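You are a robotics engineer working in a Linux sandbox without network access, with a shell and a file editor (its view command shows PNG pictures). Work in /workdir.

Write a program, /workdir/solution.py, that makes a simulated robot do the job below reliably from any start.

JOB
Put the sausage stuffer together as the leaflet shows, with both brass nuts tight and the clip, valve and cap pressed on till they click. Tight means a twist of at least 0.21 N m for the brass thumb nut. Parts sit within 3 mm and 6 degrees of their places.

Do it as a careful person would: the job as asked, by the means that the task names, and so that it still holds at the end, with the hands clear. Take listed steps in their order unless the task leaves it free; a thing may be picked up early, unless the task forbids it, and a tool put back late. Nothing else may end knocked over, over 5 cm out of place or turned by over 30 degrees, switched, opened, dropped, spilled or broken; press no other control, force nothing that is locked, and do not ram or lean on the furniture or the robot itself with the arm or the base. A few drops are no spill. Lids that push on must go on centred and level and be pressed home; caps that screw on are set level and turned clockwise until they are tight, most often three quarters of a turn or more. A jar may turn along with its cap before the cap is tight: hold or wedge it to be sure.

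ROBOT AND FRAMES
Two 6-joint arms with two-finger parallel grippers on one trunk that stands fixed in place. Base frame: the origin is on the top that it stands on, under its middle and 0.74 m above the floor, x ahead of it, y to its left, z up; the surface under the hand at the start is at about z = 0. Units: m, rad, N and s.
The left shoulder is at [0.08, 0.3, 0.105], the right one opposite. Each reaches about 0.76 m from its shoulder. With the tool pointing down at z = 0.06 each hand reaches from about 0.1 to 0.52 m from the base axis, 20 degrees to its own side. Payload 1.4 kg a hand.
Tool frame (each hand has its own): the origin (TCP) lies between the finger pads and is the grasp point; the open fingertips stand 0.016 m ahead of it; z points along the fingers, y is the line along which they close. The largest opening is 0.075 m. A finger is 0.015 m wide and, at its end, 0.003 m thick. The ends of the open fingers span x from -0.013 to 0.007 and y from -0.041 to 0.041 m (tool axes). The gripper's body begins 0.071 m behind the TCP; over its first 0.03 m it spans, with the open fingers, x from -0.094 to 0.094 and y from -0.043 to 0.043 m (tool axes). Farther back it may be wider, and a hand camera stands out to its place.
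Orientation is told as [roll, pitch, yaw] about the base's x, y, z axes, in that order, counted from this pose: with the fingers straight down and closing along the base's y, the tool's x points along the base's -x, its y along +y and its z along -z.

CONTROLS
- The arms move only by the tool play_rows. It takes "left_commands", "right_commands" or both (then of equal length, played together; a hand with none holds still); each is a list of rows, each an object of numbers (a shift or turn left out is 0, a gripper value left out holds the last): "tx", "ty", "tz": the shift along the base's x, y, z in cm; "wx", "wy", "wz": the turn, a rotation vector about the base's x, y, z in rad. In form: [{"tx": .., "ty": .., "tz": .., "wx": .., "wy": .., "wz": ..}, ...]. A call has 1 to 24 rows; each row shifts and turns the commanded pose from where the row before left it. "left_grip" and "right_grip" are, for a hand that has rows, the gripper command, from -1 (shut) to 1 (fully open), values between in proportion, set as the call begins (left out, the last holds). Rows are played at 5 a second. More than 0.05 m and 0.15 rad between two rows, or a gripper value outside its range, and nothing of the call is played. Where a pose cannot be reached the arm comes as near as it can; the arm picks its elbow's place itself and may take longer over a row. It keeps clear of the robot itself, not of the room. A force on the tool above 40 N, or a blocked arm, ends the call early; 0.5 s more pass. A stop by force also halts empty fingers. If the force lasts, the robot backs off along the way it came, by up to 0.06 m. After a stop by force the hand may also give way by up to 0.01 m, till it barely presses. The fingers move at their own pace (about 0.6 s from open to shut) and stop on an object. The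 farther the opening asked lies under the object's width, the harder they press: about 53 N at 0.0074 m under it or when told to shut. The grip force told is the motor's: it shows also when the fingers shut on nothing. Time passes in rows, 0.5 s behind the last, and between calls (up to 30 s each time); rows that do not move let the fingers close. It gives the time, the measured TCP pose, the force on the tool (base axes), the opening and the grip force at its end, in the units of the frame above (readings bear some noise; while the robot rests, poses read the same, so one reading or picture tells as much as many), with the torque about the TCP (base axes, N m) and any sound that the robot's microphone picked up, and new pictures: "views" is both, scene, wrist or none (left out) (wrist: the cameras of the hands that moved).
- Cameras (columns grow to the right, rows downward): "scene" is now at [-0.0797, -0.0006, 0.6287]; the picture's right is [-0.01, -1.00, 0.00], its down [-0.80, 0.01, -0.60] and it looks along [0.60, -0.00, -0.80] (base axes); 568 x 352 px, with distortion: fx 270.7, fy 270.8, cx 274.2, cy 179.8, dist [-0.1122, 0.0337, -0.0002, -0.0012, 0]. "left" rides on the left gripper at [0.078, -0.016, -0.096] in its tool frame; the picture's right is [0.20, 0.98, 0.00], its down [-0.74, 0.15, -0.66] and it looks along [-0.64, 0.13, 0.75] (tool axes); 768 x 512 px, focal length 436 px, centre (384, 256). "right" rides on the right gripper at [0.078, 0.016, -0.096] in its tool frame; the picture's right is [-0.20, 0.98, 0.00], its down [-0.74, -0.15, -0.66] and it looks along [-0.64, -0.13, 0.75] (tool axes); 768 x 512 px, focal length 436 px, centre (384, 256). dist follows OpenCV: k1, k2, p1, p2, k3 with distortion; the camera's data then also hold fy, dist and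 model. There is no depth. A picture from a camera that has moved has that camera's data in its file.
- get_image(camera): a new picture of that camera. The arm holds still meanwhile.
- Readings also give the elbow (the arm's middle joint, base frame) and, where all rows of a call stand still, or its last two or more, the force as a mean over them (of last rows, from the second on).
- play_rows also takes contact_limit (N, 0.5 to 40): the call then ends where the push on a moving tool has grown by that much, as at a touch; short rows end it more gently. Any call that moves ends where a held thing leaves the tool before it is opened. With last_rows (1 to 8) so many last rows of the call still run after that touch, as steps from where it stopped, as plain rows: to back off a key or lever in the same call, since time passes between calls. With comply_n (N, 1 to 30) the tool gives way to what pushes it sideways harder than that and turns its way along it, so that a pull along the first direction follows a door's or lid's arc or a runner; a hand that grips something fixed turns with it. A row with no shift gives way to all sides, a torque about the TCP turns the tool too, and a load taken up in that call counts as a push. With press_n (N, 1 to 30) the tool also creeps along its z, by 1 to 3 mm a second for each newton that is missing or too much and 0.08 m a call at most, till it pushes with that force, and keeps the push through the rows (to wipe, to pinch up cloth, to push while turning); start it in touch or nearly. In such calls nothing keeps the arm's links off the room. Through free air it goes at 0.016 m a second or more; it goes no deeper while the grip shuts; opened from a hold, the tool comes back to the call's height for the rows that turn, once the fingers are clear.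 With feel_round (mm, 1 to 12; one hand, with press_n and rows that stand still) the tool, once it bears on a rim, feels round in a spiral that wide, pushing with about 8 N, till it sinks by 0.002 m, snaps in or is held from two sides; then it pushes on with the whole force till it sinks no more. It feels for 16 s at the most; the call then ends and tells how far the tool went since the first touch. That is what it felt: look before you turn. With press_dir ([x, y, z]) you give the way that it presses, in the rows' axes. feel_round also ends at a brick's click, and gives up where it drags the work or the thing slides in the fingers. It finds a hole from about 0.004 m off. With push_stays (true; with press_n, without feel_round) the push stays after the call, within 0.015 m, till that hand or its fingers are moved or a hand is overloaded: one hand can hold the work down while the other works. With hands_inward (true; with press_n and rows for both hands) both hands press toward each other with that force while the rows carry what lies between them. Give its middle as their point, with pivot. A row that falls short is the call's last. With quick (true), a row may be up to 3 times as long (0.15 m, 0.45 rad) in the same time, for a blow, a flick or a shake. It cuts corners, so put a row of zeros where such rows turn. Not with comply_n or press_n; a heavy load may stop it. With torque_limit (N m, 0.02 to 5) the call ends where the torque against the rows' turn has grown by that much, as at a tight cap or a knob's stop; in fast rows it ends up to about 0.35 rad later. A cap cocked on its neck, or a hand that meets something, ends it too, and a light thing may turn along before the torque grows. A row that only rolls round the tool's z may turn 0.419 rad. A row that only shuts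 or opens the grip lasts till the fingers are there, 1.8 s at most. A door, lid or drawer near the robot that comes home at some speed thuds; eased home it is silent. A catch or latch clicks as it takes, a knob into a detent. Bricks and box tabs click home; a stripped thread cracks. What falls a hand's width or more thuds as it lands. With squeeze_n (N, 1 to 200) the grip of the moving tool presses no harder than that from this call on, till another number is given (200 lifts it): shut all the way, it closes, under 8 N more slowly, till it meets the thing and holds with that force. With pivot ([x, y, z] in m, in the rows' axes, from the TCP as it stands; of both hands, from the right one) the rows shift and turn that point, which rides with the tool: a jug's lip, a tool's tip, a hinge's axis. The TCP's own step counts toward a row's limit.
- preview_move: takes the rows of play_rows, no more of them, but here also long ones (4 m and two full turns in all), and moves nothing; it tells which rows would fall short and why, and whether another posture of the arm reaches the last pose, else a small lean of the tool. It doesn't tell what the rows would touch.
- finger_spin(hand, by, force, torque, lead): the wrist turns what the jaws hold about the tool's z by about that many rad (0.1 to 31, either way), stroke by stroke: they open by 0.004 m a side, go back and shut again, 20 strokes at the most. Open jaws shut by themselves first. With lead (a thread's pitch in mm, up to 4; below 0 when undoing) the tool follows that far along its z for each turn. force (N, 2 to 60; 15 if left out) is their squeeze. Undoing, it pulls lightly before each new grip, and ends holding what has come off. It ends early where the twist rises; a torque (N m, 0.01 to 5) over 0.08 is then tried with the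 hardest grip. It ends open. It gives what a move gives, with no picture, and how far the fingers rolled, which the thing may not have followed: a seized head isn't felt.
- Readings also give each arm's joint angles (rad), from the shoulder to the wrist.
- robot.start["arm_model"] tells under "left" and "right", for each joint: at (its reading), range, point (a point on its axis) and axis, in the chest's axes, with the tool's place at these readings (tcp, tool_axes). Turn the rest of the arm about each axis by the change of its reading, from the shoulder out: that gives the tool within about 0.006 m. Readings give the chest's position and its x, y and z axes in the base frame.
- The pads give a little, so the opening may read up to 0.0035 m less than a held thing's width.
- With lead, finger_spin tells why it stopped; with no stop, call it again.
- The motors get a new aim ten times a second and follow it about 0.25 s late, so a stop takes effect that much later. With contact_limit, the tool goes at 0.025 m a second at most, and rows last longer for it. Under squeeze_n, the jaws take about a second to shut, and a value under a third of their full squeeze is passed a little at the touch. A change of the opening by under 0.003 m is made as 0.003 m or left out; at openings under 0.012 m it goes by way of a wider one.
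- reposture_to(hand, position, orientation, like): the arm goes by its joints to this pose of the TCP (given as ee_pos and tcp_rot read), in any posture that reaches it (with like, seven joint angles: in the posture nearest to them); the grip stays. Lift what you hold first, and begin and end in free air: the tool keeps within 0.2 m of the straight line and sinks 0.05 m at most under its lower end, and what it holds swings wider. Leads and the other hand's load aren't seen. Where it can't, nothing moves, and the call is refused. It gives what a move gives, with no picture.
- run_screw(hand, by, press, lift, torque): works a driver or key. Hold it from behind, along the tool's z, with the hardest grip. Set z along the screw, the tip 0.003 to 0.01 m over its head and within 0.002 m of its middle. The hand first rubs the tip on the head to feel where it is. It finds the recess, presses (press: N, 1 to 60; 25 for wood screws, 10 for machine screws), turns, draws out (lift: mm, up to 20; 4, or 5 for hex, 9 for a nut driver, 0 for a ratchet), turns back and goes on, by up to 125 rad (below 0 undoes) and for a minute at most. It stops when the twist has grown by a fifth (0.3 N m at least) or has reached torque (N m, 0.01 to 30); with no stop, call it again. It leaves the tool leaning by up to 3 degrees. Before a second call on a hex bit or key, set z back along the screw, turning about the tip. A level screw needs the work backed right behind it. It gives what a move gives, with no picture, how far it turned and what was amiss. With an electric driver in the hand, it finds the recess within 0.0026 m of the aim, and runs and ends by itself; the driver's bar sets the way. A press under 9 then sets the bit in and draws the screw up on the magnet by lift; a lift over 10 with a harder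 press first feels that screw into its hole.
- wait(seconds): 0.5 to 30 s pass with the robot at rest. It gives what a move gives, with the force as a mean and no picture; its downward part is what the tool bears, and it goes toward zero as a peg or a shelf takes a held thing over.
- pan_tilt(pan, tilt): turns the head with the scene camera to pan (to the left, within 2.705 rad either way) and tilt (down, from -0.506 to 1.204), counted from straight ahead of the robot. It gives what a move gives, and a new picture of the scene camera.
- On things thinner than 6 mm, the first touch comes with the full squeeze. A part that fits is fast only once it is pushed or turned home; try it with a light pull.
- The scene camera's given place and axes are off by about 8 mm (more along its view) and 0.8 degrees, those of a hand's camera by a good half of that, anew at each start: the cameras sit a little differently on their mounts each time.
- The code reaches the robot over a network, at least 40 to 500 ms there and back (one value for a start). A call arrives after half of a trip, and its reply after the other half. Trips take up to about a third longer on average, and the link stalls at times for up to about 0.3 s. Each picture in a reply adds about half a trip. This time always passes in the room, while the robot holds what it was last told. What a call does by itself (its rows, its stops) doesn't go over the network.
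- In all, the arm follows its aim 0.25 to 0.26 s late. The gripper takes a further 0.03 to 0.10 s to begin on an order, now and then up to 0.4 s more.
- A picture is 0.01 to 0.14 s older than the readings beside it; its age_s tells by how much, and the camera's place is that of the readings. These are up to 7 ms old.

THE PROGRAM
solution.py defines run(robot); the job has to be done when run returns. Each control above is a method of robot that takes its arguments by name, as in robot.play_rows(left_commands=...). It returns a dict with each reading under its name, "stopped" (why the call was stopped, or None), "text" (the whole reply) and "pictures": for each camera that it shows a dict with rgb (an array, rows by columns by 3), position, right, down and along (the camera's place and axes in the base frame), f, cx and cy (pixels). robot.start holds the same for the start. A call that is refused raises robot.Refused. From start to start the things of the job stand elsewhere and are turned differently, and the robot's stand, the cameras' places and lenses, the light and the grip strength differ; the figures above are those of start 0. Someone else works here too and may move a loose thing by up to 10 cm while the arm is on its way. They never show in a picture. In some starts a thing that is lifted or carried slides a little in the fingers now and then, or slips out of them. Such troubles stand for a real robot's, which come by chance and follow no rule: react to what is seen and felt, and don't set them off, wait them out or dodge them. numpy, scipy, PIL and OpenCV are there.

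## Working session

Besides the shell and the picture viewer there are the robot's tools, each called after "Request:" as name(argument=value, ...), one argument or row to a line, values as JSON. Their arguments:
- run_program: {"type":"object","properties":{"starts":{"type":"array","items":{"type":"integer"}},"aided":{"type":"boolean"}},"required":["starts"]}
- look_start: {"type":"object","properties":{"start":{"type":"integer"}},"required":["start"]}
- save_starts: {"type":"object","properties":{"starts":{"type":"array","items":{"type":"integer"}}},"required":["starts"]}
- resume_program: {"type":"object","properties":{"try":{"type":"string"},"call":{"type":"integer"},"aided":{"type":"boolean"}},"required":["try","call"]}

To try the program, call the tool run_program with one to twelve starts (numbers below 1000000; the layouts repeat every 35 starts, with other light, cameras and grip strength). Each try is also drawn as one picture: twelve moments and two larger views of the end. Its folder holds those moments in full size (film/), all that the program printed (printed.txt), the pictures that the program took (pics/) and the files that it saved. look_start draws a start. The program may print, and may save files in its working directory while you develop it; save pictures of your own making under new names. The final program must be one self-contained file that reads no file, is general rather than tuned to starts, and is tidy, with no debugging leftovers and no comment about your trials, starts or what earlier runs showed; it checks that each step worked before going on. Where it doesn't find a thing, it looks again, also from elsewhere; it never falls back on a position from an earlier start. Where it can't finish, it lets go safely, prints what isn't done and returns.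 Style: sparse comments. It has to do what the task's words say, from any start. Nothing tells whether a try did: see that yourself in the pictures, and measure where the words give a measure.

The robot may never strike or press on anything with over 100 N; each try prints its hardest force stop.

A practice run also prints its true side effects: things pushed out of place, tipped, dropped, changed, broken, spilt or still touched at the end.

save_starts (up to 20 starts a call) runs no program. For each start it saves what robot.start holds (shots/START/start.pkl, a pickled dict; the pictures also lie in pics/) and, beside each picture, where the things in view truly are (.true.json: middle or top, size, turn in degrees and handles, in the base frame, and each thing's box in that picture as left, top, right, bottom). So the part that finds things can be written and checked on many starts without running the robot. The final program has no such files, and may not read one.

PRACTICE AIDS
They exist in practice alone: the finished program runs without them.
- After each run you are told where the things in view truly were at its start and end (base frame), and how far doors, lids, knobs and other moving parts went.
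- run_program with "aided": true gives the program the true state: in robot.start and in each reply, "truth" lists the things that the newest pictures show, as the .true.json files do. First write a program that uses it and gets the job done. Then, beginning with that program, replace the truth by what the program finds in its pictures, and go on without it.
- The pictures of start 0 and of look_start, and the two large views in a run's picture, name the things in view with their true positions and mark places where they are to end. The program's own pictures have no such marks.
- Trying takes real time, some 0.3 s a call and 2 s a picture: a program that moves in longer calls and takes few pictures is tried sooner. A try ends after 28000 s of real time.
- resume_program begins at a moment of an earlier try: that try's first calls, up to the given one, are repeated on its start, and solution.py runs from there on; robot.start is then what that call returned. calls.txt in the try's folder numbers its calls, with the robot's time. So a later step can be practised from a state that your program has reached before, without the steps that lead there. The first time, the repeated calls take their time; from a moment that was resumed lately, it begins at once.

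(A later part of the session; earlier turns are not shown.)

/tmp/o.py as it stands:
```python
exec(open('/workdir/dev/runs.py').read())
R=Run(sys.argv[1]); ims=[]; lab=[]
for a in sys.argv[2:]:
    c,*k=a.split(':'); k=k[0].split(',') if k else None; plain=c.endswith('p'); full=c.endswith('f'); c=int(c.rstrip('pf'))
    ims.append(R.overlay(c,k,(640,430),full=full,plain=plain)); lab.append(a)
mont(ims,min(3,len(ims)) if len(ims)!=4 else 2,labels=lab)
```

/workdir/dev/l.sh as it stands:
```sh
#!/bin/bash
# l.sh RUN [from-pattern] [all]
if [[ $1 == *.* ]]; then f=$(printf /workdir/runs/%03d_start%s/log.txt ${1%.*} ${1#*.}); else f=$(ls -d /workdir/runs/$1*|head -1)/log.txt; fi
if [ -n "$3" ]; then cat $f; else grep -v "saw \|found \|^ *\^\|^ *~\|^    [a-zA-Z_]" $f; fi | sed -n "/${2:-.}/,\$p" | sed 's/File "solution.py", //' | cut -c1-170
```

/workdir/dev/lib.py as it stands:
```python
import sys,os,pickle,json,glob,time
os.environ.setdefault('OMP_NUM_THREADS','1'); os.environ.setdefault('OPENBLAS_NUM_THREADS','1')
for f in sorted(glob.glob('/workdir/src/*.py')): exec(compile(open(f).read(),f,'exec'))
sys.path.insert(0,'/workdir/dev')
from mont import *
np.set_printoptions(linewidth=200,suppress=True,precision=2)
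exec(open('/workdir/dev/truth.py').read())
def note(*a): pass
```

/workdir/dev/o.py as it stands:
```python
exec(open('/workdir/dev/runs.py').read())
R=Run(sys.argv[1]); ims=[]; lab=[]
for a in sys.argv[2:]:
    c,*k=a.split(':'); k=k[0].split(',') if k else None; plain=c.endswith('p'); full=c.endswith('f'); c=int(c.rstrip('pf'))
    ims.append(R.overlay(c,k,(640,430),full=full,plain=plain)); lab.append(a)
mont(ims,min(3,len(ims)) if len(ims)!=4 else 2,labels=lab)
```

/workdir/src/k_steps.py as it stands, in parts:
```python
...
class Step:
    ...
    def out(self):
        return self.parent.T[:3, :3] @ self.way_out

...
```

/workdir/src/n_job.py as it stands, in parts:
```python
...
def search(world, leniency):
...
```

```bash
cd /workdir && dev/l.sh 44.380 "^#2788" all | sed '/^#2830/q' | grep -v "saw [^cy]" | cut -c1-140 | head -50; dev/l.sh 44.380 "^#2801" all | grep "cand crank" | awk '{ if ($NF+0>100) print }' | cut -c1-130 | head -20;  python3 dev/o.py 44.380 2788:crank 2791:crank 2792:crank 2801f 2801:crank 2788f
```

```text
#2788 4197s       MISSED frame sup 0.23 col 0.63 len 1253 sur 0.6  
#2788 4197s       MISSED barrel sup 0.26 col 0.23 len 452 sur 0.1  
#2788 4197s       saw yoke sup 0.80 col 0.60 len 495 sur 1.8  [0.1 0.2 0.0 | 0.0 -0.0 -0.2]
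#2788 4197s       saw crank sup 0.64 col 0.67 len 604 sur 0.9 LOOSE [6.1 0.9 -4.8 | -0.2 4.6 -1.8]
#2788 4197s       MISSED pan sup 0.30 col 0.79 len 121 sur 2.2  
#2788 4197s       MISSED clip sup 0.28 col 0.52 len 198 sur 1.8  
#2788 4197s       MISSED nut sup 0.21 col 0.45 len 275 sur 0.1  
#2788 4197s       MISSED nut sup 0.35 col 0.33 len 181 sur 0.2  
#2788 4197s       MISSED board sup 0.17 col 0.70 len 629 sur 1.8  
#2788 4197s       MISSED leaflet sup 0.02 col 0.73 len 300 sur 0.1  
#2788 4197s look crank [1.0 0.6 -0.4 | -0.3 -0.2 -0.0]
#2788 4197s slid False
#2791 4206s       MISSED frame sup 0.35 col 0.25 len 261 sur 1.6  
#2791 4206s       MISSED yoke sup 0.14 col 0.29 len 1124 sur 2.8  
#2791 4206s       saw crank sup 0.61 col 0.64 len 1033 sur 26.2  [-3.0 -0.2 6.8 | 0.8 -0.6 0.9]
#2792 4206s       MISSED frame sup 0.22 col 0.64 len 1250 sur 4.8  
#2792 4206s       MISSED barrel sup 0.24 col 0.23 len 446 sur 0.1  
#2792 4206s       saw yoke sup 0.76 col 0.61 len 534 sur 0.2  [0.1 0.0 -0.0 | -0.0 -0.0 -0.1]
#2792 4206s       saw crank sup 0.67 col 0.62 len 639 sur 10.9 LOOSE [0.1 -2.5 -4.6 | -0.2 5.2 -0.9]
#2792 4206s       MISSED pan sup 0.33 col 0.80 len 121 sur 2.1  
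#2792 4206s       MISSED clip sup 0.30 col 0.51 len 198 sur 1.1  
#2792 4206s       MISSED nut sup 0.25 col 0.48 len 274 sur 0.2  
#2792 4206s       MISSED nut sup 0.33 col 0.35 len 223 sur 0.0  
#2792 4206s       MISSED board sup 0.18 col 0.71 len 630 sur 2.0  
#2792 4206s       MISSED leaflet sup 0.34 col 0.71 len 477 sur 12.9  
#2792 4206s look crank [-1.8 -2.5 1.9 | 0.4 4.4 0.1]
#2793 4206s move crank right False 
#2801 4219s       MISSED frame sup 0.55 col 0.18 len 396 sur 2.7  
#2801 4219s       MISSED yoke sup 0.19 col 0.27 len 930 sur 5.1  
#2801 4219s       MISSED crank sup 0.24 col 0.46 len 853 sur 23.6  
#2801 4219s TROUBLE the crank is not where it was
#2801 4219s LOST crank
#2806 4224s search [0.49 0.05 0.  ] right
#2807 4224s       cand crank sup 0.29 col 0.05 len 847 sur 0.3 shown 0.95 apart 0.98 [353.98  31.72  10.95]
#2815 4240s search [0.41 0.15 0.1 ] left
#2816 4240s       MISSED yoke sup 0.24 col 0.30 len 1295 sur 1.9  
#2816 4240s       cand crank sup 0.24 col 0.54 len 698 sur 3.6 shown 0.53 apart 0.94 [315.39  77.06 165.08]
#2820 4248s search [0.43 0.56 0.  ] left
#2821 4248s       cand crank sup 0.26 col 0.09 len 730 sur 0.7 shown 0.86 apart 0.64 [381.96 558.41  10.68]
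#2825 4255s search [0.51 0.07 0.  ] left
#2826 4255s       MISSED yoke sup 0.25 col 0.47 len 834 sur 9.1  
#2826 4255s       MISSED nut sup 0.32 col 0.90 len 652 sur 2.3  
#2826 4255s       cand crank sup 0.22 col 0.15 len 242 sur 0.3 shown 0.31 apart 1.00 [304.86 149.82  10.98]
#2826 4255s       cand crank sup 0.38 col 0.05 len 86 sur 1.2 shown 0.13 apart 1.00 [321.43 115.88  10.97]
#2835 4271s search [ 0.37 -0.34  0.  ] right
#2836 4271s       cand crank sup 0.36 col 0.29 len 547 sur 0.5 shown 0.85 apart 0.33 [ 418.28 -391.25   10.91]
#2836 4271s       cand crank sup 0.38 col 0.45 len 594 sur 0.7 shown 0.97 apart 0.36 [ 431.44 -391.62   10.72]
#2836 4271s       cand crank sup 0.38 col 0.30 len 522 sur 0.3 shown 0.90 apart 0.38 [ 447.94 -391.41   10.71]
#2836 4271s       cand crank sup 0.22 col 0.28 len 751 sur 0.2 shown 1.00 apart 0.21 [ 367.8  -396.06   10.89]
#2844 4286s search [0.41 0.15 0.1 ] left
#2816 4240s       cand crank sup 0.24 col 0.54 len 698 sur 3.6 shown 0.53 apart 0.94 [315.39  77.06 165.08]
#2845 4286s       cand crank sup 0.42 col 0.24 len 223 sur 1.4 shown 0.58 apart 0.85 [341.75  82.23 164.27]
#2881 4344s       cand crank sup 0.24 col 0.54 len 722 sur 2.2 shown 0.55 apart 0.92 [317.44  76.73 165.28]
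#2911 4398s       cand crank sup 0.22 col 0.57 len 706 sur 2.3 shown 0.54 apart 0.93 [318.87  76.96 163.32]
#2941 4457s       cand crank sup 0.44 col 0.22 len 164 sur 2.1 shown 0.43 apart 0.91 [341.56  78.98 163.98]
#2966 4514s       cand crank sup 0.21 col 0.58 len 805 sur 2.9 shown 0.64 apart 0.92 [320.28  76.89 163.87]
#2987 4548s       cand crank sup 0.16 col 0.68 len 1548 sur 1.1 shown 0.43 apart 0.90 [341.4   80.9  162.24]
#2997 4564s       cand crank sup 0.25 col 0.51 len 691 sur 8.4 shown 0.59 apart 0.94 [329.44  78.21 163.51]
#3020 4613s       cand crank sup 0.42 col 0.36 len 209 sur 0.9 shown 0.56 apart 0.87 [341.28  78.62 164.74]
#3047 4658s       cand crank sup 0.24 col 0.52 len 715 sur 7.3 shown 0.64 apart 0.93 [338.48  76.16 159.42]
#3076 4705s       cand crank sup 0.31 col 0.53 len 742 sur 2.9 shown 0.64 apart 0.93 [332.81  77.39 160.09]
#3112 4768s       cand crank sup 0.43 col 0.21 len 162 sur 2.0 shown 0.42 apart 1.00 [341.33  78.72 164.01]
#3144 4827s       cand crank sup 0.26 col 0.53 len 706 sur 4.3 shown 0.62 apart 0.94 [334.19  77.32 160.38]
#3180 4888s       cand crank sup 0.24 col 0.55 len 744 sur 2.6 shown 0.65 apart 0.92 [331.88  77.23 160.79]
#3191 4908s       cand crank sup 0.40 col 0.18 len 109 sur 0.3 shown 0.09 apart 0.47 [318.45  76.82 161.29]
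#3203 4934s       cand crank sup 0.47 col 0.21 len 168 sur 1.7 shown 0.44 apart 0.85 [341.34  79.29 163.91]
#3232 4985s       cand crank sup 0.22 col 0.56 len 718 sur 1.8 shown 0.53 apart 0.93 [317.57  77.88 164.46]
#3237 4991s       cand crank sup 0.39 col 0.40 len 190 sur 1.4 shown 0.25 apart 1.00 [331.97  81.78 162.17]
#3243 5003s       cand crank sup 0.46 col 0.50 len 1216 sur 3.0 shown 0.87 apart 0.68 [342.16  86.29 167.42]
#3262 5036s       cand crank sup 0.23 col 0.57 len 753 sur 1.2 shown 0.65 apart 0.91 [331.26  77.23 161.36]
```

View /tmp/m.png

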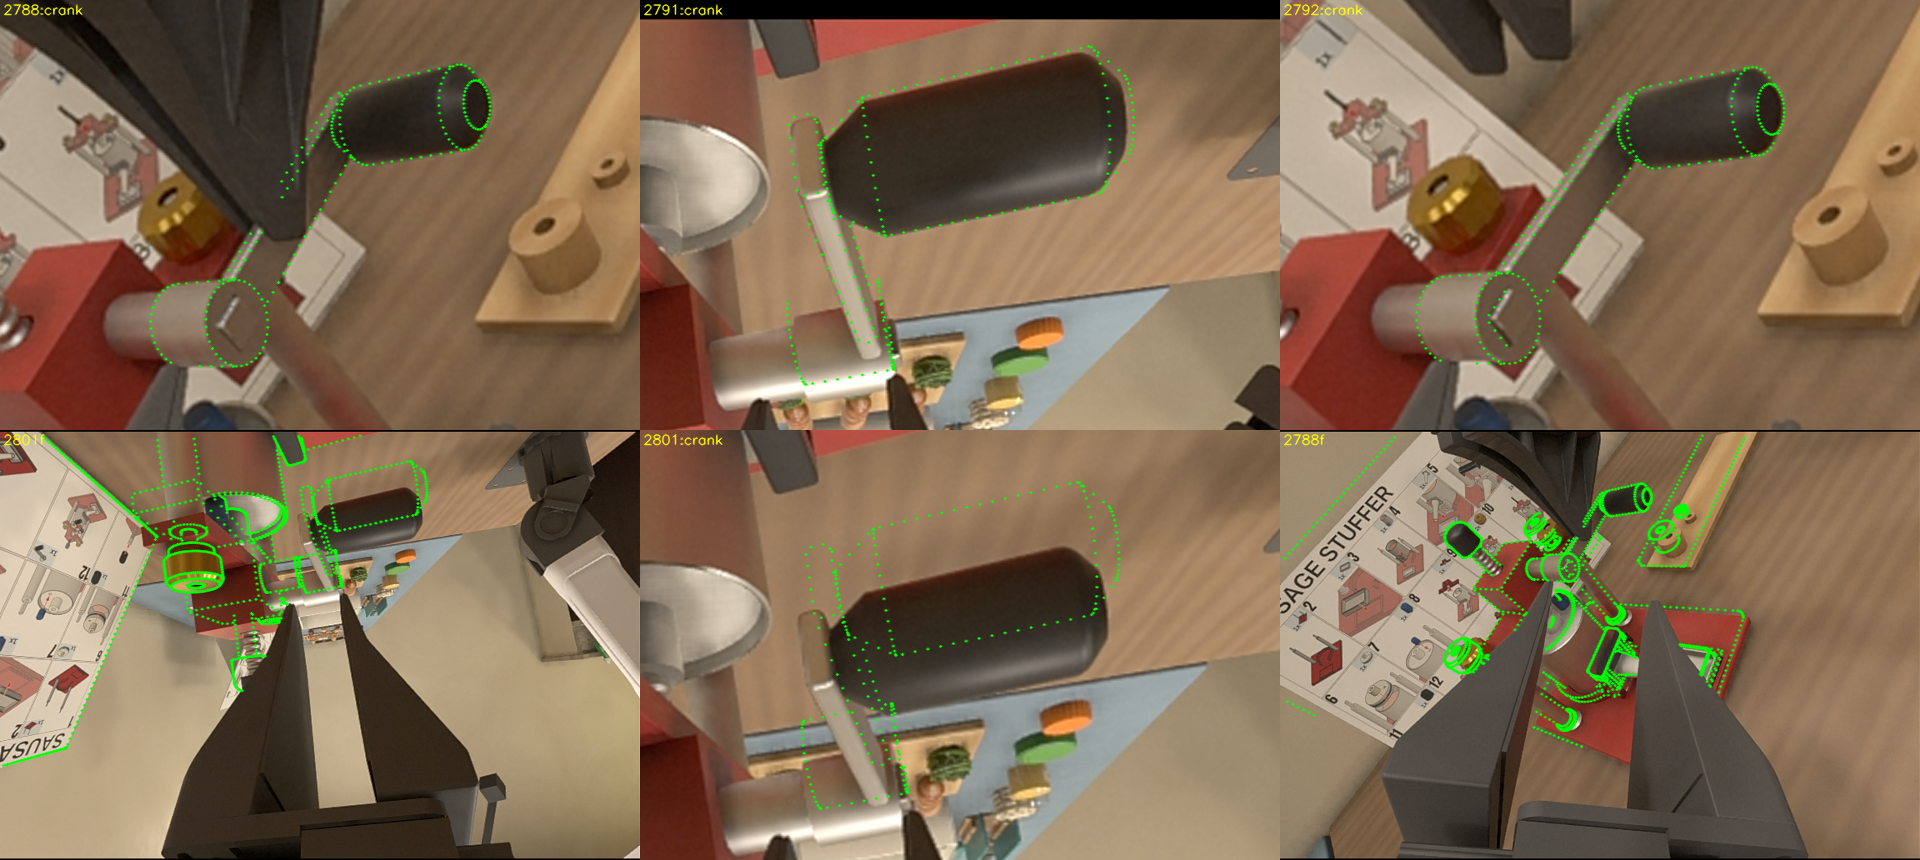

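```bash
cd /workdir && dev/l.sh 44.380 "^#2760" all | sed '/^#2788/q' | cut -c1-140 | grep -v "leaflet\|board\|nut\|clip\|horn\|pan " | head -60; cat dev/upsets.py; python3 dev/upsets.py 44 | cut -c1-220 | head -60
```

```text
#2760 4149s width 4.10 4.20
#2762 4151s       MISSED barrel sup 0.33 col 0.15 len 287 sur 5.6  
#2762 4151s       saw crank sup 0.60 col 0.64 len 1089 sur 0.4  [-0.0 -0.2 -0.1 | -0.2 -0.0 0.3]
#2768 4159s       saw crank sup 0.62 col 0.64 len 1085 sur 0.2  [0.0 -0.1 -0.0 | -0.1 -0.0 0.2]
#2768 4159s       MISSED rod sup 0.28 col 0.45 len 176 sur 1.1  
#2774 4168s       saw yoke sup 0.75 col 0.71 len 1447 sur 3.0  [0.0 0.0 0.0 | -0.0 0.0 0.0]
#2774 4168s       saw crank sup 0.62 col 0.65 len 1085 sur 0.1  [0.0 -0.0 -0.0 | -0.0 -0.0 0.0]
#2775 4168s       MISSED frame sup 0.24 col 0.66 len 1173 sur 4.9  
#2775 4168s       MISSED barrel sup 0.22 col 0.24 len 471 sur 0.6  
#2775 4168s       saw yoke sup 0.71 col 0.62 len 860 sur 18.8 LOOSE [5.4 -3.0 -10.1 | -0.9 1.2 -1.0]
#2775 4168s       saw crank sup 0.68 col 0.70 len 760 sur 2.8 LOOSE [5.3 0.1 -10.5 | -0.6 1.3 -1.0]
#2775 4168s look crank [-2.1 -56.8 3.5 | 0.5 0.6 0.2]
#2777 4173s       MISSED yoke sup 0.17 col 0.43 len 1563 sur 6.0  
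#2777 4173s       saw crank sup 0.61 col 0.61 len 938 sur 1.2 LOOSE [-3.2 -0.8 -12.3 | 0.6 -20.4 1.5]
#2777 4173s       MISSED rod sup 0.20 col 0.37 len 131 sur 4.6  
#2777 4173s       MISSED cap sup 0.25 col 0.49 len 200 sur 4.7  
#2778 4173s       MISSED frame sup 0.23 col 0.68 len 1204 sur 1.9  
#2778 4173s       MISSED barrel sup 0.25 col 0.23 len 435 sur 0.3  
#2778 4173s       saw yoke sup 0.72 col 0.60 len 812 sur 1.0  [0.1 0.2 -0.1 | -0.0 0.0 -0.1]
#2778 4173s       saw crank sup 0.68 col 0.70 len 700 sur 1.6 LOOSE [3.2 0.8 11.7 | -0.5 20.1 -1.7]
#2778 4173s look crank [1.2 -32.2 1.0 | 0.6 -0.3 -0.4]
#2780 4180s       MISSED yoke sup 0.15 col 0.34 len 1508 sur 7.0  
#2780 4180s       MISSED piston sup 0.37 col 0.80 len 160 sur 1.1  
#2780 4180s       saw crank sup 0.60 col 0.61 len 925 sur 1.3 LOOSE [-3.2 -0.9 -13.0 | 0.5 -21.2 1.7]
#2780 4180s       MISSED rod sup 0.17 col 0.41 len 134 sur 10.2  
#2780 4180s       MISSED cap sup 0.30 col 0.49 len 160 sur 10.0  
#2781 4180s       MISSED frame sup 0.23 col 0.67 len 1194 sur 0.8  
#2781 4180s       MISSED barrel sup 0.27 col 0.24 len 440 sur 0.3  
#2781 4180s       saw yoke sup 0.69 col 0.58 len 784 sur 0.3  [0.0 0.1 -0.0 | 0.0 0.0 -0.0]
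#2781 4180s       saw crank sup 0.66 col 0.69 len 687 sur 1.5 LOOSE [3.4 0.9 13.2 | -0.3 21.1 -1.7]
#2781 4180s look crank [1.4 -25.1 -0.0 | 0.1 -0.7 -0.2]
#2782 4188s    reply: stopped in row 7 (right hand): the force on the tool changed by as much as was asked
#2784 4188s       MISSED yoke sup 0.17 col 0.34 len 1478 sur 3.9  
#2784 4188s       MISSED piston sup 0.20 col 0.74 len 161 sur 0.6  
#2784 4188s       saw crank sup 0.60 col 0.61 len 938 sur 1.0 LOOSE [-3.7 -0.8 -9.2 | 0.3 -17.8 1.7]
#2784 4188s       MISSED rod sup 0.25 col 0.37 len 127 sur 7.2  
#2784 4188s       MISSED cap sup 0.37 col 0.57 len 134 sur 20.6  
#2785 4188s       MISSED frame sup 0.22 col 0.66 len 1189 sur 1.3  
#2785 4188s       MISSED barrel sup 0.27 col 0.22 len 444 sur 0.4  
#2785 4188s       saw yoke sup 0.67 col 0.60 len 763 sur 14.0  [-0.1 0.7 -0.0 | 0.0 -0.0 0.1]
#2785 4188s       saw crank sup 0.69 col 0.67 len 656 sur 1.0 LOOSE [4.1 0.8 11.0 | -0.5 17.5 -1.6]
#2785 4188s look crank [0.5 -20.2 0.2 | -0.8 0.1 -0.2]
#2785 4188s probe True in by 3.82
#2787 4197s       MISSED yoke sup 0.16 col 0.31 len 1349 sur 8.2  
#2787 4197s       MISSED piston sup 0.31 col 0.81 len 139 sur 1.6  
#2787 4197s       saw crank sup 0.59 col 0.63 len 1045 sur 0.7 LOOSE [-5.1 -0.7 4.0 | 0.4 -5.0 1.5]
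#2787 4197s       MISSED rod sup 0.25 col 0.39 len 130 sur 11.1  
#2788 4197s       MISSED frame sup 0.23 col 0.63 len 1253 sur 0.6  
"""upsets.py RUN... : replay held looks, report where an upset is chosen"""
exec(open('/workdir/dev/runs.py').read())
notes=[]
def note(*a): notes.append(a)
for n in sys.argv[1:]:
    R=Run(n); out=[]; count=0; low=0; t0=time.time()
    for c in sorted(R.looks):
        st0=R.looks[c][3]; held=[a[8] for a in st0['arms'] if a[8] is not None]
        if not held or held[0] not in R.looks[c][2]: continue
        w,arm,pic=R.world(c,False); b=w.bodies[held[0]]; holder=[a for a in w.arms if a.held][0]; count+=1
        b.loosen(spread(0.2,0.25))
        s=w.sight(pic,arm.camera,b)
        if s is None or (b.shows_in(s) and s.support>=0.6): continue
        low+=1
        for o in w.known:
            if KINDS.index(o.kind)<KINDS.index(b.kind) and o.kind not in('leaflet','board'): w.measure(pic,arm.camera,o,o in w.focus)
        before=b.local; notes.clear(); there=w.measure(pic,arm.camera,b,True)
        d=(apply(b.local,b.shape.mesh.centre)-apply(before,b.shape.mesh.centre))@holder.T[:3,:3].T/MM
        if notes and (notes[-1][3] or not there):
            out.append('#%d%s %s %s sup %.2f->%.2f (%.0f %.0f %.0f|%.0f°)'%(c,'' if arm is holder else 'o',b.kind,'' if there else 'MISS',s.support,notes[-1][2].support,*d,b.shape.angle_between(before,b.local)/DEG))
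    print(n,count,low,'%.0fs'%(time.time()-t0),'; '.join(out),flush=True)Traceback (most recent call last):
  File "/workdir/dev/upsets.py", line 6, in <module>
    R=Run(n); out=[]; count=0; low=0; t0=time.time()
  File "<string>", line 10, in __init__
  File "<string>", line 6, in rundir
IndexError: list index out of range
```

```bash
cd /workdir && cat src/e_filter.py | sed -n 1,159p; cat dev/runs.py | sed -n 1,60p | cut -c1-200
```

```text
# ---------------------------------------------------------------- what is believed about the world

STATES = 190


class Guess:
    """A pose, with the derivative of its twist by the errors that the filter tracks."""

    def __init__(self, T, J=None):
        self.T, self.J = T, np.zeros((6, STATES)) if J is None else J

    def __matmul__(self, other):
        other = other if isinstance(other, Guess) else Guess(other)
        return Guess(self.T @ other.T, adjoint(inv(other.T)) @ self.J + other.J)

    def inverse(self):
        return Guess(inv(self.T), -adjoint(self.T) @ self.J)


class Filter:
    """One Kalman filter over the arms' calibration and all poses."""

    def __init__(self):
        self.P, self.members, self.used = np.zeros((STATES, STATES)), [], 0

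    def enrol(self, member, covariance):
        member.slot = slice(self.used, self.used + len(covariance))
        self.P[member.slot, member.slot] = covariance
        self.members.append(member)
        self.used = member.slot.stop

    def covariance(self, guess):
        return guess.J @ self.P @ guess.J.T

    def remap(self, slot, rows, noise):
        F = np.eye(STATES)
        F[slot] = rows
        self.P = F @ self.P @ F.T
        self.P[slot, slot] += noise

    def absorb(self, guess, information, pull):
        """Takes in a measurement of a guess's twist, given in information form."""
        cross = self.P @ guess.J.T
        gain = cross @ inv(np.eye(6) + information @ guess.J @ cross)
        self.P -= gain @ information @ cross.T
        self.P = (self.P + self.P.T) / 2
        step = gain @ pull
        for member in self.members:
            member.correct(step[member.slot])

    def tie(self, guess, T, covariance):
        information = inv(covariance)
        self.absorb(guess, information, information @ twist_between(guess.T, T))


class Node:
    """An uncertain pose relative to a parent, or to the base frame."""

    def __init__(self, belief, T, covariance, parent=None):
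        self.belief, self.local, self.parent = belief, T, parent
        belief.enrol(self, covariance)

    def correct(self, step):
        self.local = self.local @ nudge(step)

    def guess(self):
        own = Guess(self.local)
        own.J[:, self.slot] = np.eye(6)
        return self.parent.guess() @ own if self.parent else own

    @property
    def T(self):
        return self.parent.T @ self.local if self.parent else self.local

    def loosen(self, covariance):
        self.belief.P[self.slot, self.slot] += covariance

    def put(self, guess, covariance, parent=None):
        relative = parent.guess().inverse() @ guess if parent else guess
        self.belief.remap(self.slot, relative.J, covariance)
        self.local, self.parent = relative.T, parent

    def rides_on(self, other):
        return self is other or (isinstance(self.parent, Node) and self.parent.rides_on(other)) or self.parent is other


class Calibration:
    """How an arm's true tool pose differs from its readings."""

    OFFSET, PLAY, SAG, BACKLASH, BUILD = slice(0, 6), slice(6, 12), slice(12, 18), slice(18, 24), slice(24, 36)
    PLAY_SIGMA = np.array([0.06, 0.07, 0.09, 0.12, 0.12, 0.15]) * DEG

    def __init__(self, belief, side, q):
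        self.belief, self.side, self.q, self.slack, self.cached = belief, side, q, np.zeros(6), None
        self.values = np.r_[np.zeros(12), 0, 0.05, 0.3, 0.15, 0, 0, 0.08, 0.05, 0.03, 0.02, 0.07, 0.08, np.zeros(12)]
        self.values *= DEG
        belief.enrol(self, np.diag(np.r_[
            np.array([0.6, 0.6, 1.5, 2.2, 2.2, 2.2]) * DEG, self.PLAY_SIGMA,
            np.array([0, 0.05, 0.3, 0.25, 0.3, 0, 0.04, 0.04, 0.04, 0.04, 0.04, 0.04]) * DEG,
            np.array([3, 3, 2, 1.5, 1.5, 1.5, 1.5, 1.5]) * MM, np.array([0.3, 0.3, 0.4, 0.4]) * DEG] ** 2))

    def correct(self, step):
        self.values += step
        self.cached = None

    def slack_at(self, q):
        return np.clip(self.slack + (q - self.q) / (0.1 * DEG), -1, 1)

    def moved_to(self, q):
        self.shake(np.exp(-abs(q - self.q) / 0.3 - norm(q - self.q) / 1.5))
        self.slack, self.q = self.slack_at(q), q

    def shake(self, kept):
        """Forgets part of the joints' play, which changes as they move or take a load."""
        slot = slice(self.slot.start + self.PLAY.start, self.slot.start + self.PLAY.stop)
        kept = np.broadcast_to(kept, 6)
        self.belief.remap(slot, np.eye(STATES)[slot] * kept[:, None], np.diag(self.PLAY_SIGMA ** 2 * (1 - kept ** 2)))
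        self.values[self.PLAY] *= kept
        self.cached = None

    def bend(self):
        """Allows for the joints giving way while the tool bears on something."""
        slot = slice(self.slot.start + self.PLAY.start, self.slot.start + self.PLAY.stop)
        self.belief.P[slot, slot] += np.diag((2 * self.PLAY_SIGMA) ** 2)

    def evaluate(self, q):
        x, slack = self.values, self.slack_at(q)
        load = gravity_torques(*chain(self.side, q)[:2])
        points, axes, T = chain(self.side, q + x[self.OFFSET] + x[self.PLAY] + x[self.SAG] * load
                                - x[self.BACKLASH] * slack)
        shifts = [EX, EY, EZ, *unit(np.diff(points[1:4], axis=0)), *T[:3, :3].T]
        hinges = [*zip(points, axes), (points[0], EX), (points[0], EY), (points[5], T[:3, 0]), (points[5], T[:3, 1])]
        twists = adjoint(inv(T)) @ np.array([np.r_[np.cross(p, a), a] for p, a in hinges]
                                            + [np.r_[d, 0, 0, 0] for d in shifts]).T
        joints, build = twists[:, :6], np.c_[twists[:, 10:], twists[:, 6:10]]
        guess = Guess(T @ nudge(build @ x[self.BUILD]))
        guess.J[:, self.slot] = np.c_[joints, joints, joints * load, -joints * slack, build]
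        return guess

    def guess(self):
        self.cached = self.cached or self.evaluate(self.q)
        return self.cached

    @property
    def T(self):
        return self.guess().T

    def reading_for(self, T):
        wanted, q = inverse(self.side, T), self.q
        for _ in range(4):
            q = q + wanted - inverse(self.side, self.evaluate(q).T)
        return q

    def room(self, q):
        """How far true joint angles are from the nearest limit."""
        q = q - self.values[self.OFFSET]
        return np.minimum(q - LOW - STRETCH, HIGH - q).min(-1)
exec(open('/workdir/dev/lib.py').read())
_h=open('/workdir/dev/hooks.py').read(); DEV={}
exec(_h[_h.index('def restore'):_h.index('_measure = World')])
def rundir(n):
    if '.' in n: return '/workdir/runs/%03d_start%s'%(int(n.split('.')[0]),n.split('.')[1])
    return glob.glob('/workdir/runs/%s*'%n)[0]
class Run:
    class Refused(Exception): pass
    def __init__(s,n):
        s.d=rundir(n); s.log=pickle.load(open(s.d+'/log.pkl','rb')); s.k=0
        files=sorted(glob.glob(s.d+'/pics/*.png'),key=lambda f:int(os.path.basename(f).split('_')[0])); s.files={}
        by={}
        for f in files: by.setdefault(os.path.basename(f)[:-4].split('_')[1],[]).append((f,json.load(open(f[:-4]+'.json'))))
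        for c,name,kw,r in s.log:
            for cam,p in r['pictures'].items():
                while by.get(cam):
                    f,j=by[cam].pop(0)
                    if abs(np.array(j['position'])-p['position']).max()<1e-6 and abs(np.array(j['along'])-p['along']).max()<1e-6: s.files[c,cam]=f; break
        s.byc={c:(name,kw,r) for c,name,kw,r in s.log}
        s.start=s.reply(0)
        if not s.start['pictures']: s.start['pictures']=pickle.load(open('/workdir/shots/0/start.pkl','rb'))['pictures']
        if os.path.exists(s.d+'/looks.pkl'): s.looks={l[0]:l for l in pickle.load(open(s.d+'/looks.pkl','rb'))}
    def reply(s,c):
        r=dict(s.byc[c][2]); r['pictures']={cam:dict(p,rgb=cv2.imread(s.files[c,cam])[...,::-1]) for cam,p in r['pictures'].items() if (c,cam) in s.files}; return r
    def __getattr__(s,name):
        if name not in ('play_rows','get_image','pan_tilt','wait'): raise AttributeError(name)
        def call(**kw):
            s.k+=1; assert s.log[s.k][1]==name,(s.k,name); return s.reply(s.log[s.k][0])
        return call
    def world(s,c,after=True):
        """world, arm and picture of the look at call c"""
        _,name,focus,st0,st1,widths=s.looks[c]; w=World(s)
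        restore(w,pickle.loads(pickle.dumps(dict(st1 if after else st0,P=st0['P'].astype(float)))))
        for a,x in zip(w.arms,widths): a.width=x
        arm=w.arms[name=='right']; pic=Picture(s.reply(c)['pictures'][name]); pic.table_tone=arm.camera.table_tone
        if not arm.held: pic.blank(pic.silhouette(hand_mesh(arm.gap_mm),inv(arm.camera.local)))
        w.focus=[w.bodies[i] for i in focus]
        return w,arm,pic
    def overlay(s,c,kinds=None,size=(700,470),full=False,plain=False,gain=1.3):
        w,arm,pic=s.world(c); V=inv(arm.camera.T)
        bs=[b for b in w.bodies if b.known and (b.kind in kinds if kinds else full or b in w.focus)]
        items=[(b.shape.mesh,V@b.T) for b in bs]; bl=w.blockers(arm.camera.T)
        box=(0,0,*pic.size) if full else None
        if not full:
            px=Edges(pic,*items[0],[]).pixels if not kinds else np.concatenate([Edges(pic,m,T,[]).pixels for b,(m,T) in zip(bs,items) if b.kind==kinds[0]])
            if not kinds: px=Edges(pic,w.focus[0].shape.mesh,V@w.focus[0].T,[]).pixels
            box=(*(px.min(0)-25),*(px.max(0)+25)) if len(px) else None
        return show(pic,[] if plain else items,size,gain,False,bl,box)
def state(n,name='end',width=None):
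    R=Run(n); w=World(R); restore(w,pickle.load(open(glob.glob(R.d+'/state_*%s.pkl'%name)[0],'rb')))
    c=int(os.path.basename(glob.glob(R.d+'/state_*%s.pkl'%name)[0]).split('_')[1])
    for k in range(c,-1,-1):
        if k in R.byc and 'left_width' in R.byc[k][2]: break
    for a in w.arms: a.width=R.byc[k][2][a.name+'_width']
    return R,w
```

```bash
cd /workdir && for d in runs/044_start*; do echo -n "$(basename $d) frame saw/missed: $(grep -c 'saw frame' $d/log.txt) $(grep -c 'MISSED frame' $d/log.txt) long-missed $(grep 'MISSED frame' $d/log.txt | awk '$10>600' | wc -l) | LOOSE: "; grep LOOSE $d/log.txt | awk '{print $4}' | sort | uniq -c | tr '\n' ' ' | tr -s ' '; echo; done
```

```text
044_start362 frame saw/missed: 94 7 long-missed 0 | LOOSE:  1 barrel 3 piston 1 valve 
044_start366 frame saw/missed: 86 6 long-missed 2 | LOOSE:  1 nut 4 piston 7 valve 
044_start372 frame saw/missed: 87 7 long-missed 1 | LOOSE:  1 barrel 2 nut 5 valve 
044_start373 frame saw/missed: 79 3 long-missed 0 | LOOSE:  2 pan 2 valve 
044_start377 frame saw/missed: 114 6 long-missed 6 | LOOSE:  1 barrel 1 clip 2 piston 2 valve 
044_start379 frame saw/missed: 83 1 long-missed 0 | LOOSE:  2 barrel 1 nut 3 valve 
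044_start380 frame saw/missed: 150 143 long-missed 115 | LOOSE:  1 board 30 crank 10 nut 3 piston 25 valve 5 yoke 
044_start382 frame saw/missed: 112 3 long-missed 1 | LOOSE:  1 barrel 1 horn 6 nut 2 pan 5 piston 6 valve 1 yoke 
044_start384 frame saw/missed: 99 0 long-missed 0 | LOOSE:  1 piston 
044_start385 frame saw/missed: 72 0 long-missed 0 | LOOSE:  1 board 1 clip 2 pan 1 piston 1 valve 1 yoke 
044_start386 frame saw/missed: 24 1 long-missed 1 | LOOSE:  4 barrel 2 horn 1 pan 
044_start387 frame saw/missed: 99 8 long-missed 4 | LOOSE:  2 barrel 4 nut 1 pan 5 piston 10 valve 
```

```bash
cd /workdir && grep "MISSED frame" runs/044_start380/log.txt | awk '$10>600' | cut -c1-70 | head -24; for s in 366 372 377 382 386 387; do grep "MISSED frame" runs/044_start$s/log.txt | awk -v s=$s '$10>600 {print s, $0}' | cut -c1-80; done; grep -c "" runs/04[4]_start380/log.txt; grep -n "=====" runs/044_start380/log.txt | cut -c1-50; for r in 035 032 029; do for d in runs/${r}_start*; do echo -n "$(basename $d):$(grep 'MISSED frame' $d/log.txt | awk '$10>600' | wc -l) "; done; echo; done
```

```text
#737 1123s       MISSED frame sup 0.23 col 0.46 len 1130 sur 0.6  
#740 1126s       MISSED frame sup 0.21 col 0.26 len 1110 sur 16.7  
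#775 1170s       MISSED frame sup 0.27 col 0.48 len 1101 sur 16.6  
#1317 1882s       MISSED frame sup 0.79 col 0.53 len 1368 sur 33.2  
#1453 2081s       MISSED frame sup 0.85 col 0.34 len 1093 sur 35.8  
#1505 2143s       MISSED frame sup 0.81 col 0.36 len 1085 sur 49.0  
#1508 2146s       MISSED frame sup 0.85 col 0.33 len 1091 sur 35.1  
#1586 2236s       MISSED frame sup 0.84 col 0.28 len 1081 sur 46.8  
#1645 2307s       MISSED frame sup 0.82 col 0.33 len 1064 sur 33.2  
#1821 2576s       MISSED frame sup 0.78 col 0.32 len 1563 sur 32.0  
#1893 2667s       MISSED frame sup 0.47 col 0.80 len 1388 sur 3.0  
#1898 2672s       MISSED frame sup 0.48 col 0.80 len 1389 sur 0.8  
#2775 4168s       MISSED frame sup 0.24 col 0.66 len 1173 sur 4.9  
#2778 4173s       MISSED frame sup 0.23 col 0.68 len 1204 sur 1.9  
#2781 4180s       MISSED frame sup 0.23 col 0.67 len 1194 sur 0.8  
#2785 4188s       MISSED frame sup 0.22 col 0.66 len 1189 sur 1.3  
#2788 4197s       MISSED frame sup 0.23 col 0.63 len 1253 sur 0.6  
#2792 4206s       MISSED frame sup 0.22 col 0.64 len 1250 sur 4.8  
#3362 5204s       MISSED frame sup 0.22 col 0.29 len 1467 sur 2.9  
#3368 5217s       MISSED frame sup 0.14 col 0.48 len 877 sur 0.5  
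#3394 5264s       MISSED frame sup 0.11 col 0.15 len 1033 sur 0.3  
#3412 5294s       MISSED frame sup 0.24 col 0.28 len 965 sur 0.3  
#3417 5302s       MISSED frame sup 0.17 col 0.40 len 765 sur 0.3  
#3423 5314s       MISSED frame sup 0.22 col 0.32 len 1486 sur 2.5  
366 #607 1206s       MISSED frame sup 0.48 col 0.80 len 1495 sur 1.8  
366 #612 1213s       MISSED frame sup 0.48 col 0.72 len 1521 sur 0.3  
372 #521 985s       MISSED frame sup 0.50 col 0.74 len 1322 sur 2.6  
377 #483 911s       MISSED frame sup 0.49 col 0.95 len 975 sur 3.3  
377 #487 916s       MISSED frame sup 0.45 col 0.92 len 1276 sur 1.9  
377 #491 921s       MISSED frame sup 0.46 col 0.83 len 1575 sur 7.1  
377 #496 927s       MISSED frame sup 0.45 col 0.77 len 1615 sur 5.8  
377 #566 1078s       MISSED frame sup 0.38 col 0.63 len 1379 sur 13.3  
377 #630 1168s       MISSED frame sup 0.35 col 0.70 len 1293 sur 5.6  
382 #634 1114s       MISSED frame sup 0.53 col 0.60 len 1236 sur 0.2  
386 #862 1563s       MISSED frame sup 0.30 col 0.59 len 652 sur 0.8  
387 #326 736s       MISSED frame sup 0.42 col 0.97 len 784 sur 4.8  
387 #647 1301s       MISSED frame sup 0.69 col 0.55 len 1468 sur 31.5  
387 #1302 2665s       MISSED frame sup 0.39 col 0.56 len 876 sur 1.2  
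387 #1339 2742s       MISSED frame sup 0.42 col 0.90 len 651 sur 1.0  
5098
99:#113 251s ===== drip pan
192:#209 402s ===== barrel
417:#399 667s ===== horn
459:#449 742s ===== clip
509:#504 815s ===== piston
569:#569 901s ===== valve
1902:#1871 2640s ===== piston
1941:#1903 2677s ===== yoke
1983:#1953 2746s ===== first nut
2105:#2132 3147s ===== second nut
2314:#2348 3566s ===== rod
2785:#2658 4011s ===== cap
2840:#2716 4081s ===== crank
035_start12:1 035_start13:2 035_start14:0 035_start15:3 035_start16:0 035_start17:0 035_start18:2 035_start19:0 035_start20:1 035_start22:0 035_start25:2 035_start26:2 
032_start12:0 032_start14:0 032_start19:10 032_start20:4 032_start21:1 032_start24:1 032_start25:1 032_start26:1 032_start27:0 032_start31:0 032_start33:1 032_start7:4 
029_start0:0 029_start1:1 029_start10:2 029_start11:2 029_start2:4 029_start3:18 029_start4:2 029_start5:0 029_start6:1 029_start7:1 029_start8:1 029_start9:3 
```

```bash
cd /workdir && cat > dev/loose.py <<'EOF'
import glob,re,sys
order=['pan','barrel','horn','clip','piston','valve','yoke','nut1','nut2','rod','cap','crank']
names={'drip pan':0,'barrel':1,'horn':2,'clip':3,'piston':4,'valve':5,'yoke':6,'first nut':7,'second nut':8,'rod':9,'cap':10,'crank':11}
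for r in sys.argv[1:]:
  for d in sorted(glob.glob('/workdir/runs/%03d_start*'%int(r))):
    k=-1; out=[]
    for l in open(d+'/log.txt'):
        m=re.search('===== (.*)',l)
        if m: k=names.get(m[1].strip(),k)
        m=re.match(r'#(\d+) \d+s +saw (\w+) sup (\S+).*len (\d+).*LOOSE (.*)',l)
        if m and m[2] in order and order.index(m[2])<k or m and m[2] in('frame',): out.append('  #%s %s(in %s) sup %s len %s %s'%(m[1],m[2],order[k],m[3],m[4],m[5]))
    if out: print(d[-12:]); print('\n'.join(out[:8]))
EOF
python3 dev/loose.py 44 35
```

```text
044_start362
  #589 piston(in valve) sup 0.56 len 632 [1.0 0.2 6.2 | 5.0 -3.2 -0.6]
  #595 piston(in valve) sup 0.73 len 520 [0.5 -1.0 -1.5 | -4.9 1.7 -0.1]
  #622 piston(in valve) sup 0.86 len 598 [-2.7 -1.0 -4.8 | 0.4 1.4 -2.0]
044_start366
  #547 piston(in valve) sup 0.81 len 403 [0.5 0.0 4.6 | 1.7 -2.8 -3.2]
  #553 piston(in valve) sup 0.70 len 474 [0.1 -1.5 -2.1 | -1.1 -1.1 -7.0]
  #558 piston(in valve) sup 0.59 len 180 [0.3 -1.3 -0.9 | -1.6 1.5 0.1]
  #574 piston(in valve) sup 0.93 len 206 [-0.8 2.5 -1.1 | -0.5 1.4 -0.5]
044_start377
  #628 piston(in valve) sup 0.61 len 167 [-1.4 -0.0 1.7 | -1.1 -4.7 0.0]
  #634 piston(in valve) sup 0.77 len 256 [2.0 1.2 -2.6 | 1.4 3.1 0.5]
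044_start379
  #516 barrel(in clip) sup 0.72 len 1254 [0.3 0.5 0.3 | -1.0 0.1 -0.4]
  #748 barrel(in piston) sup 0.80 len 1409 [0.9 0.2 -1.0 | -0.6 -0.0 -2.6]
044_start380
  #1821 piston(in valve) sup 0.75 len 488 [-1.0 1.4 1.3 | 0.3 -0.2 4.0]
  #1822 piston(in valve) sup 0.72 len 159 [1.1 -1.5 -0.7 | 0.1 0.2 -0.1]
  #1848 piston(in valve) sup 0.47 len 174 [0.2 0.7 0.9 | 1.7 -1.1 -0.5]
  #2454 yoke(in rod) sup 0.60 len 1444 [-0.8 0.6 -4.6 | -0.4 0.7 -0.0]
  #2461 yoke(in rod) sup 0.59 len 1816 [-1.3 -0.8 -5.2 | -0.9 0.5 0.0]
  #2473 yoke(in rod) sup 0.55 len 1879 [0.2 0.0 -1.1 | -0.6 0.3 0.3]
  #2775 yoke(in crank) sup 0.71 len 860 [5.4 -3.0 -10.1 | -0.9 1.2 -1.0]
  #3550 yoke(in crank) sup 0.48 len 841 [12.6 4.2 5.1 | 3.5 -0.4 -5.4]
044_start382
  #521 piston(in valve) sup 0.80 len 566 [1.5 -0.7 4.1 | 1.8 -6.1 -3.8]
  #525 piston(in valve) sup 0.71 len 324 [-0.4 -3.9 1.8 | 1.1 -0.8 0.3]
  #532 piston(in valve) sup 0.72 len 318 [-0.8 0.6 -1.6 | -2.2 1.3 0.1]
  #590 piston(in valve) sup 0.77 len 336 [0.4 1.8 -1.5 | -4.5 5.0 0.4]
  #597 piston(in valve) sup 0.87 len 300 [-0.1 0.3 -3.2 | 3.7 0.5 2.7]
044_start384
  #600 piston(in valve) sup 0.77 len 436 [1.6 -0.1 0.8 | 1.1 -3.8 -0.2]
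044_start385
  #601 piston(in valve) sup 0.74 len 603 [0.4 -0.9 1.0 | -0.0 -3.9 1.1]
044_start386
  #294 barrel(in horn) sup 0.65 len 697 [-1.0 1.1 -0.3 | -0.7 -0.3 1.1]
  #377 barrel(in horn) sup 0.66 len 689 [-0.0 -0.1 1.2 | -2.2 -1.6 1.3]
  #403 barrel(in horn) sup 0.63 len 519 [0.6 -1.5 0.9 | -5.8 0.0 -0.5]
  #408 barrel(in horn) sup 0.65 len 748 [-0.5 2.1 -4.0 | 7.3 1.9 -0.3]
044_start387
  #617 piston(in valve) sup 0.81 len 401 [1.3 -0.5 3.8 | 1.0 -6.1 -1.6]
  #621 piston(in valve) sup 0.57 len 302 [-0.7 1.5 0.4 | 2.0 2.7 -0.1]
  #717 piston(in valve) sup 0.52 len 170 [-0.8 -0.2 0.2 | -1.4 4.3 0.1]
  #745 piston(in valve) sup 0.46 len 139 [1.4 -1.5 1.6 | 4.5 -2.7 0.6]
/035_start12
  #414 barrel(in horn) sup 0.65 len 526 [1.1 -0.9 -0.3 | -2.6 -3.1 0.6]
  #790 piston(in valve) sup 0.77 len 391 [0.0 -0.7 7.8 | -0.3 -1.3 -5.2]
  #810 piston(in valve) sup 0.78 len 464 [0.1 0.0 -7.5 | 0.4 1.5 -9.7]
  #1130 frame(in nut2) sup 0.60 len 341 [0.4 -0.9 0.1 | 0.2 0.5 -0.3]
/035_start13
  #498 barrel(in piston) sup 0.79 len 938 [-0.8 0.5 -0.6 | -0.1 0.1 1.8]
  #569 piston(in valve) sup 0.86 len 233 [2.6 -1.8 2.5 | 1.5 -4.1 -0.3]
  #580 piston(in valve) sup 0.91 len 186 [-1.8 -1.1 -2.8 | -1.7 4.3 -0.1]
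  #584 piston(in valve) sup 0.84 len 230 [1.6 0.6 2.5 | -1.8 -4.3 -0.1]
  #587 piston(in valve) sup 0.86 len 200 [-1.7 0.4 -2.6 | 1.7 4.7 0.8]
  #618 piston(in valve) sup 0.54 len 224 [-0.4 0.4 3.4 | -0.5 3.8 -0.5]
  #625 piston(in valve) sup 0.89 len 213 [1.1 0.4 -1.7 | -0.2 -6.4 0.4]
  #647 piston(in valve) sup 0.75 len 479 [1.5 -1.9 3.9 | -2.8 -3.2 1.6]
/035_start14
  #579 piston(in valve) sup 0.83 len 576 [0.4 0.9 2.3 | -0.1 -4.9 -0.0]
  #585 piston(in valve) sup 0.64 len 511 [-3.9 1.2 -3.2 | 1.8 7.3 -0.4]
  #610 piston(in valve) sup 0.81 len 464 [2.4 -3.9 -1.0 | -1.6 -2.1 0.9]
/035_start15
  #485 piston(in valve) sup 0.80 len 254 [1.2 -0.4 1.0 | 0.2 -1.9 0.3]
/035_start17
  #532 piston(in valve) sup 0.84 len 408 [1.8 0.0 1.8 | 2.6 -4.4 -0.6]
  #564 piston(in valve) sup 0.81 len 546 [-1.0 -2.0 -4.1 | -3.0 4.3 -0.7]
/035_start18
  #374 barrel(in clip) sup 0.68 len 1187 [0.3 1.0 0.4 | -0.5 0.0 -0.2]
  #565 piston(in valve) sup 0.89 len 461 [0.6 -1.5 10.3 | -0.7 0.1 -0.1]
  #569 piston(in valve) sup 0.62 len 528 [1.7 1.0 1.9 | 5.7 -1.5 -0.6]
  #575 piston(in valve) sup 0.61 len 430 [0.5 -2.0 -4.5 | -4.5 -3.9 1.5]
  #587 piston(in valve) sup 0.62 len 430 [-3.8 3.4 -0.9 | 2.1 4.1 0.8]
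/035_start19
  #832 piston(in valve) sup 0.82 len 362 [1.2 -0.7 0.8 | -1.9 -4.0 0.3]
  #838 piston(in valve) sup 0.59 len 439 [1.6 -0.2 -1.0 | 1.6 0.3 -0.2]
  #864 piston(in valve) sup 0.83 len 561 [-2.6 -0.1 -0.5 | -0.8 4.1 1.8]
/035_start20
  #405 barrel(in horn) sup 0.62 len 349 [-0.5 1.6 1.5 | 1.5 -0.7 -1.2]
  #719 barrel(in horn) sup 0.51 len 1122 [0.5 0.4 1.5 | 2.2 1.2 -1.1]
  #763 barrel(in clip) sup 0.48 len 579 [1.0 -0.0 -1.8 | 0.0 -1.6 -1.6]
  #933 piston(in valve) sup 0.79 len 404 [1.7 0.5 2.9 | 1.6 -5.9 0.2]
  #965 piston(in valve) sup 0.82 len 537 [-1.4 -1.4 -2.2 | -2.0 4.0 0.1]
/035_start25
  #911 frame(in nut2) sup 0.58 len 320 [-2.5 -0.0 0.2 | 0.2 0.6 -0.0]
```

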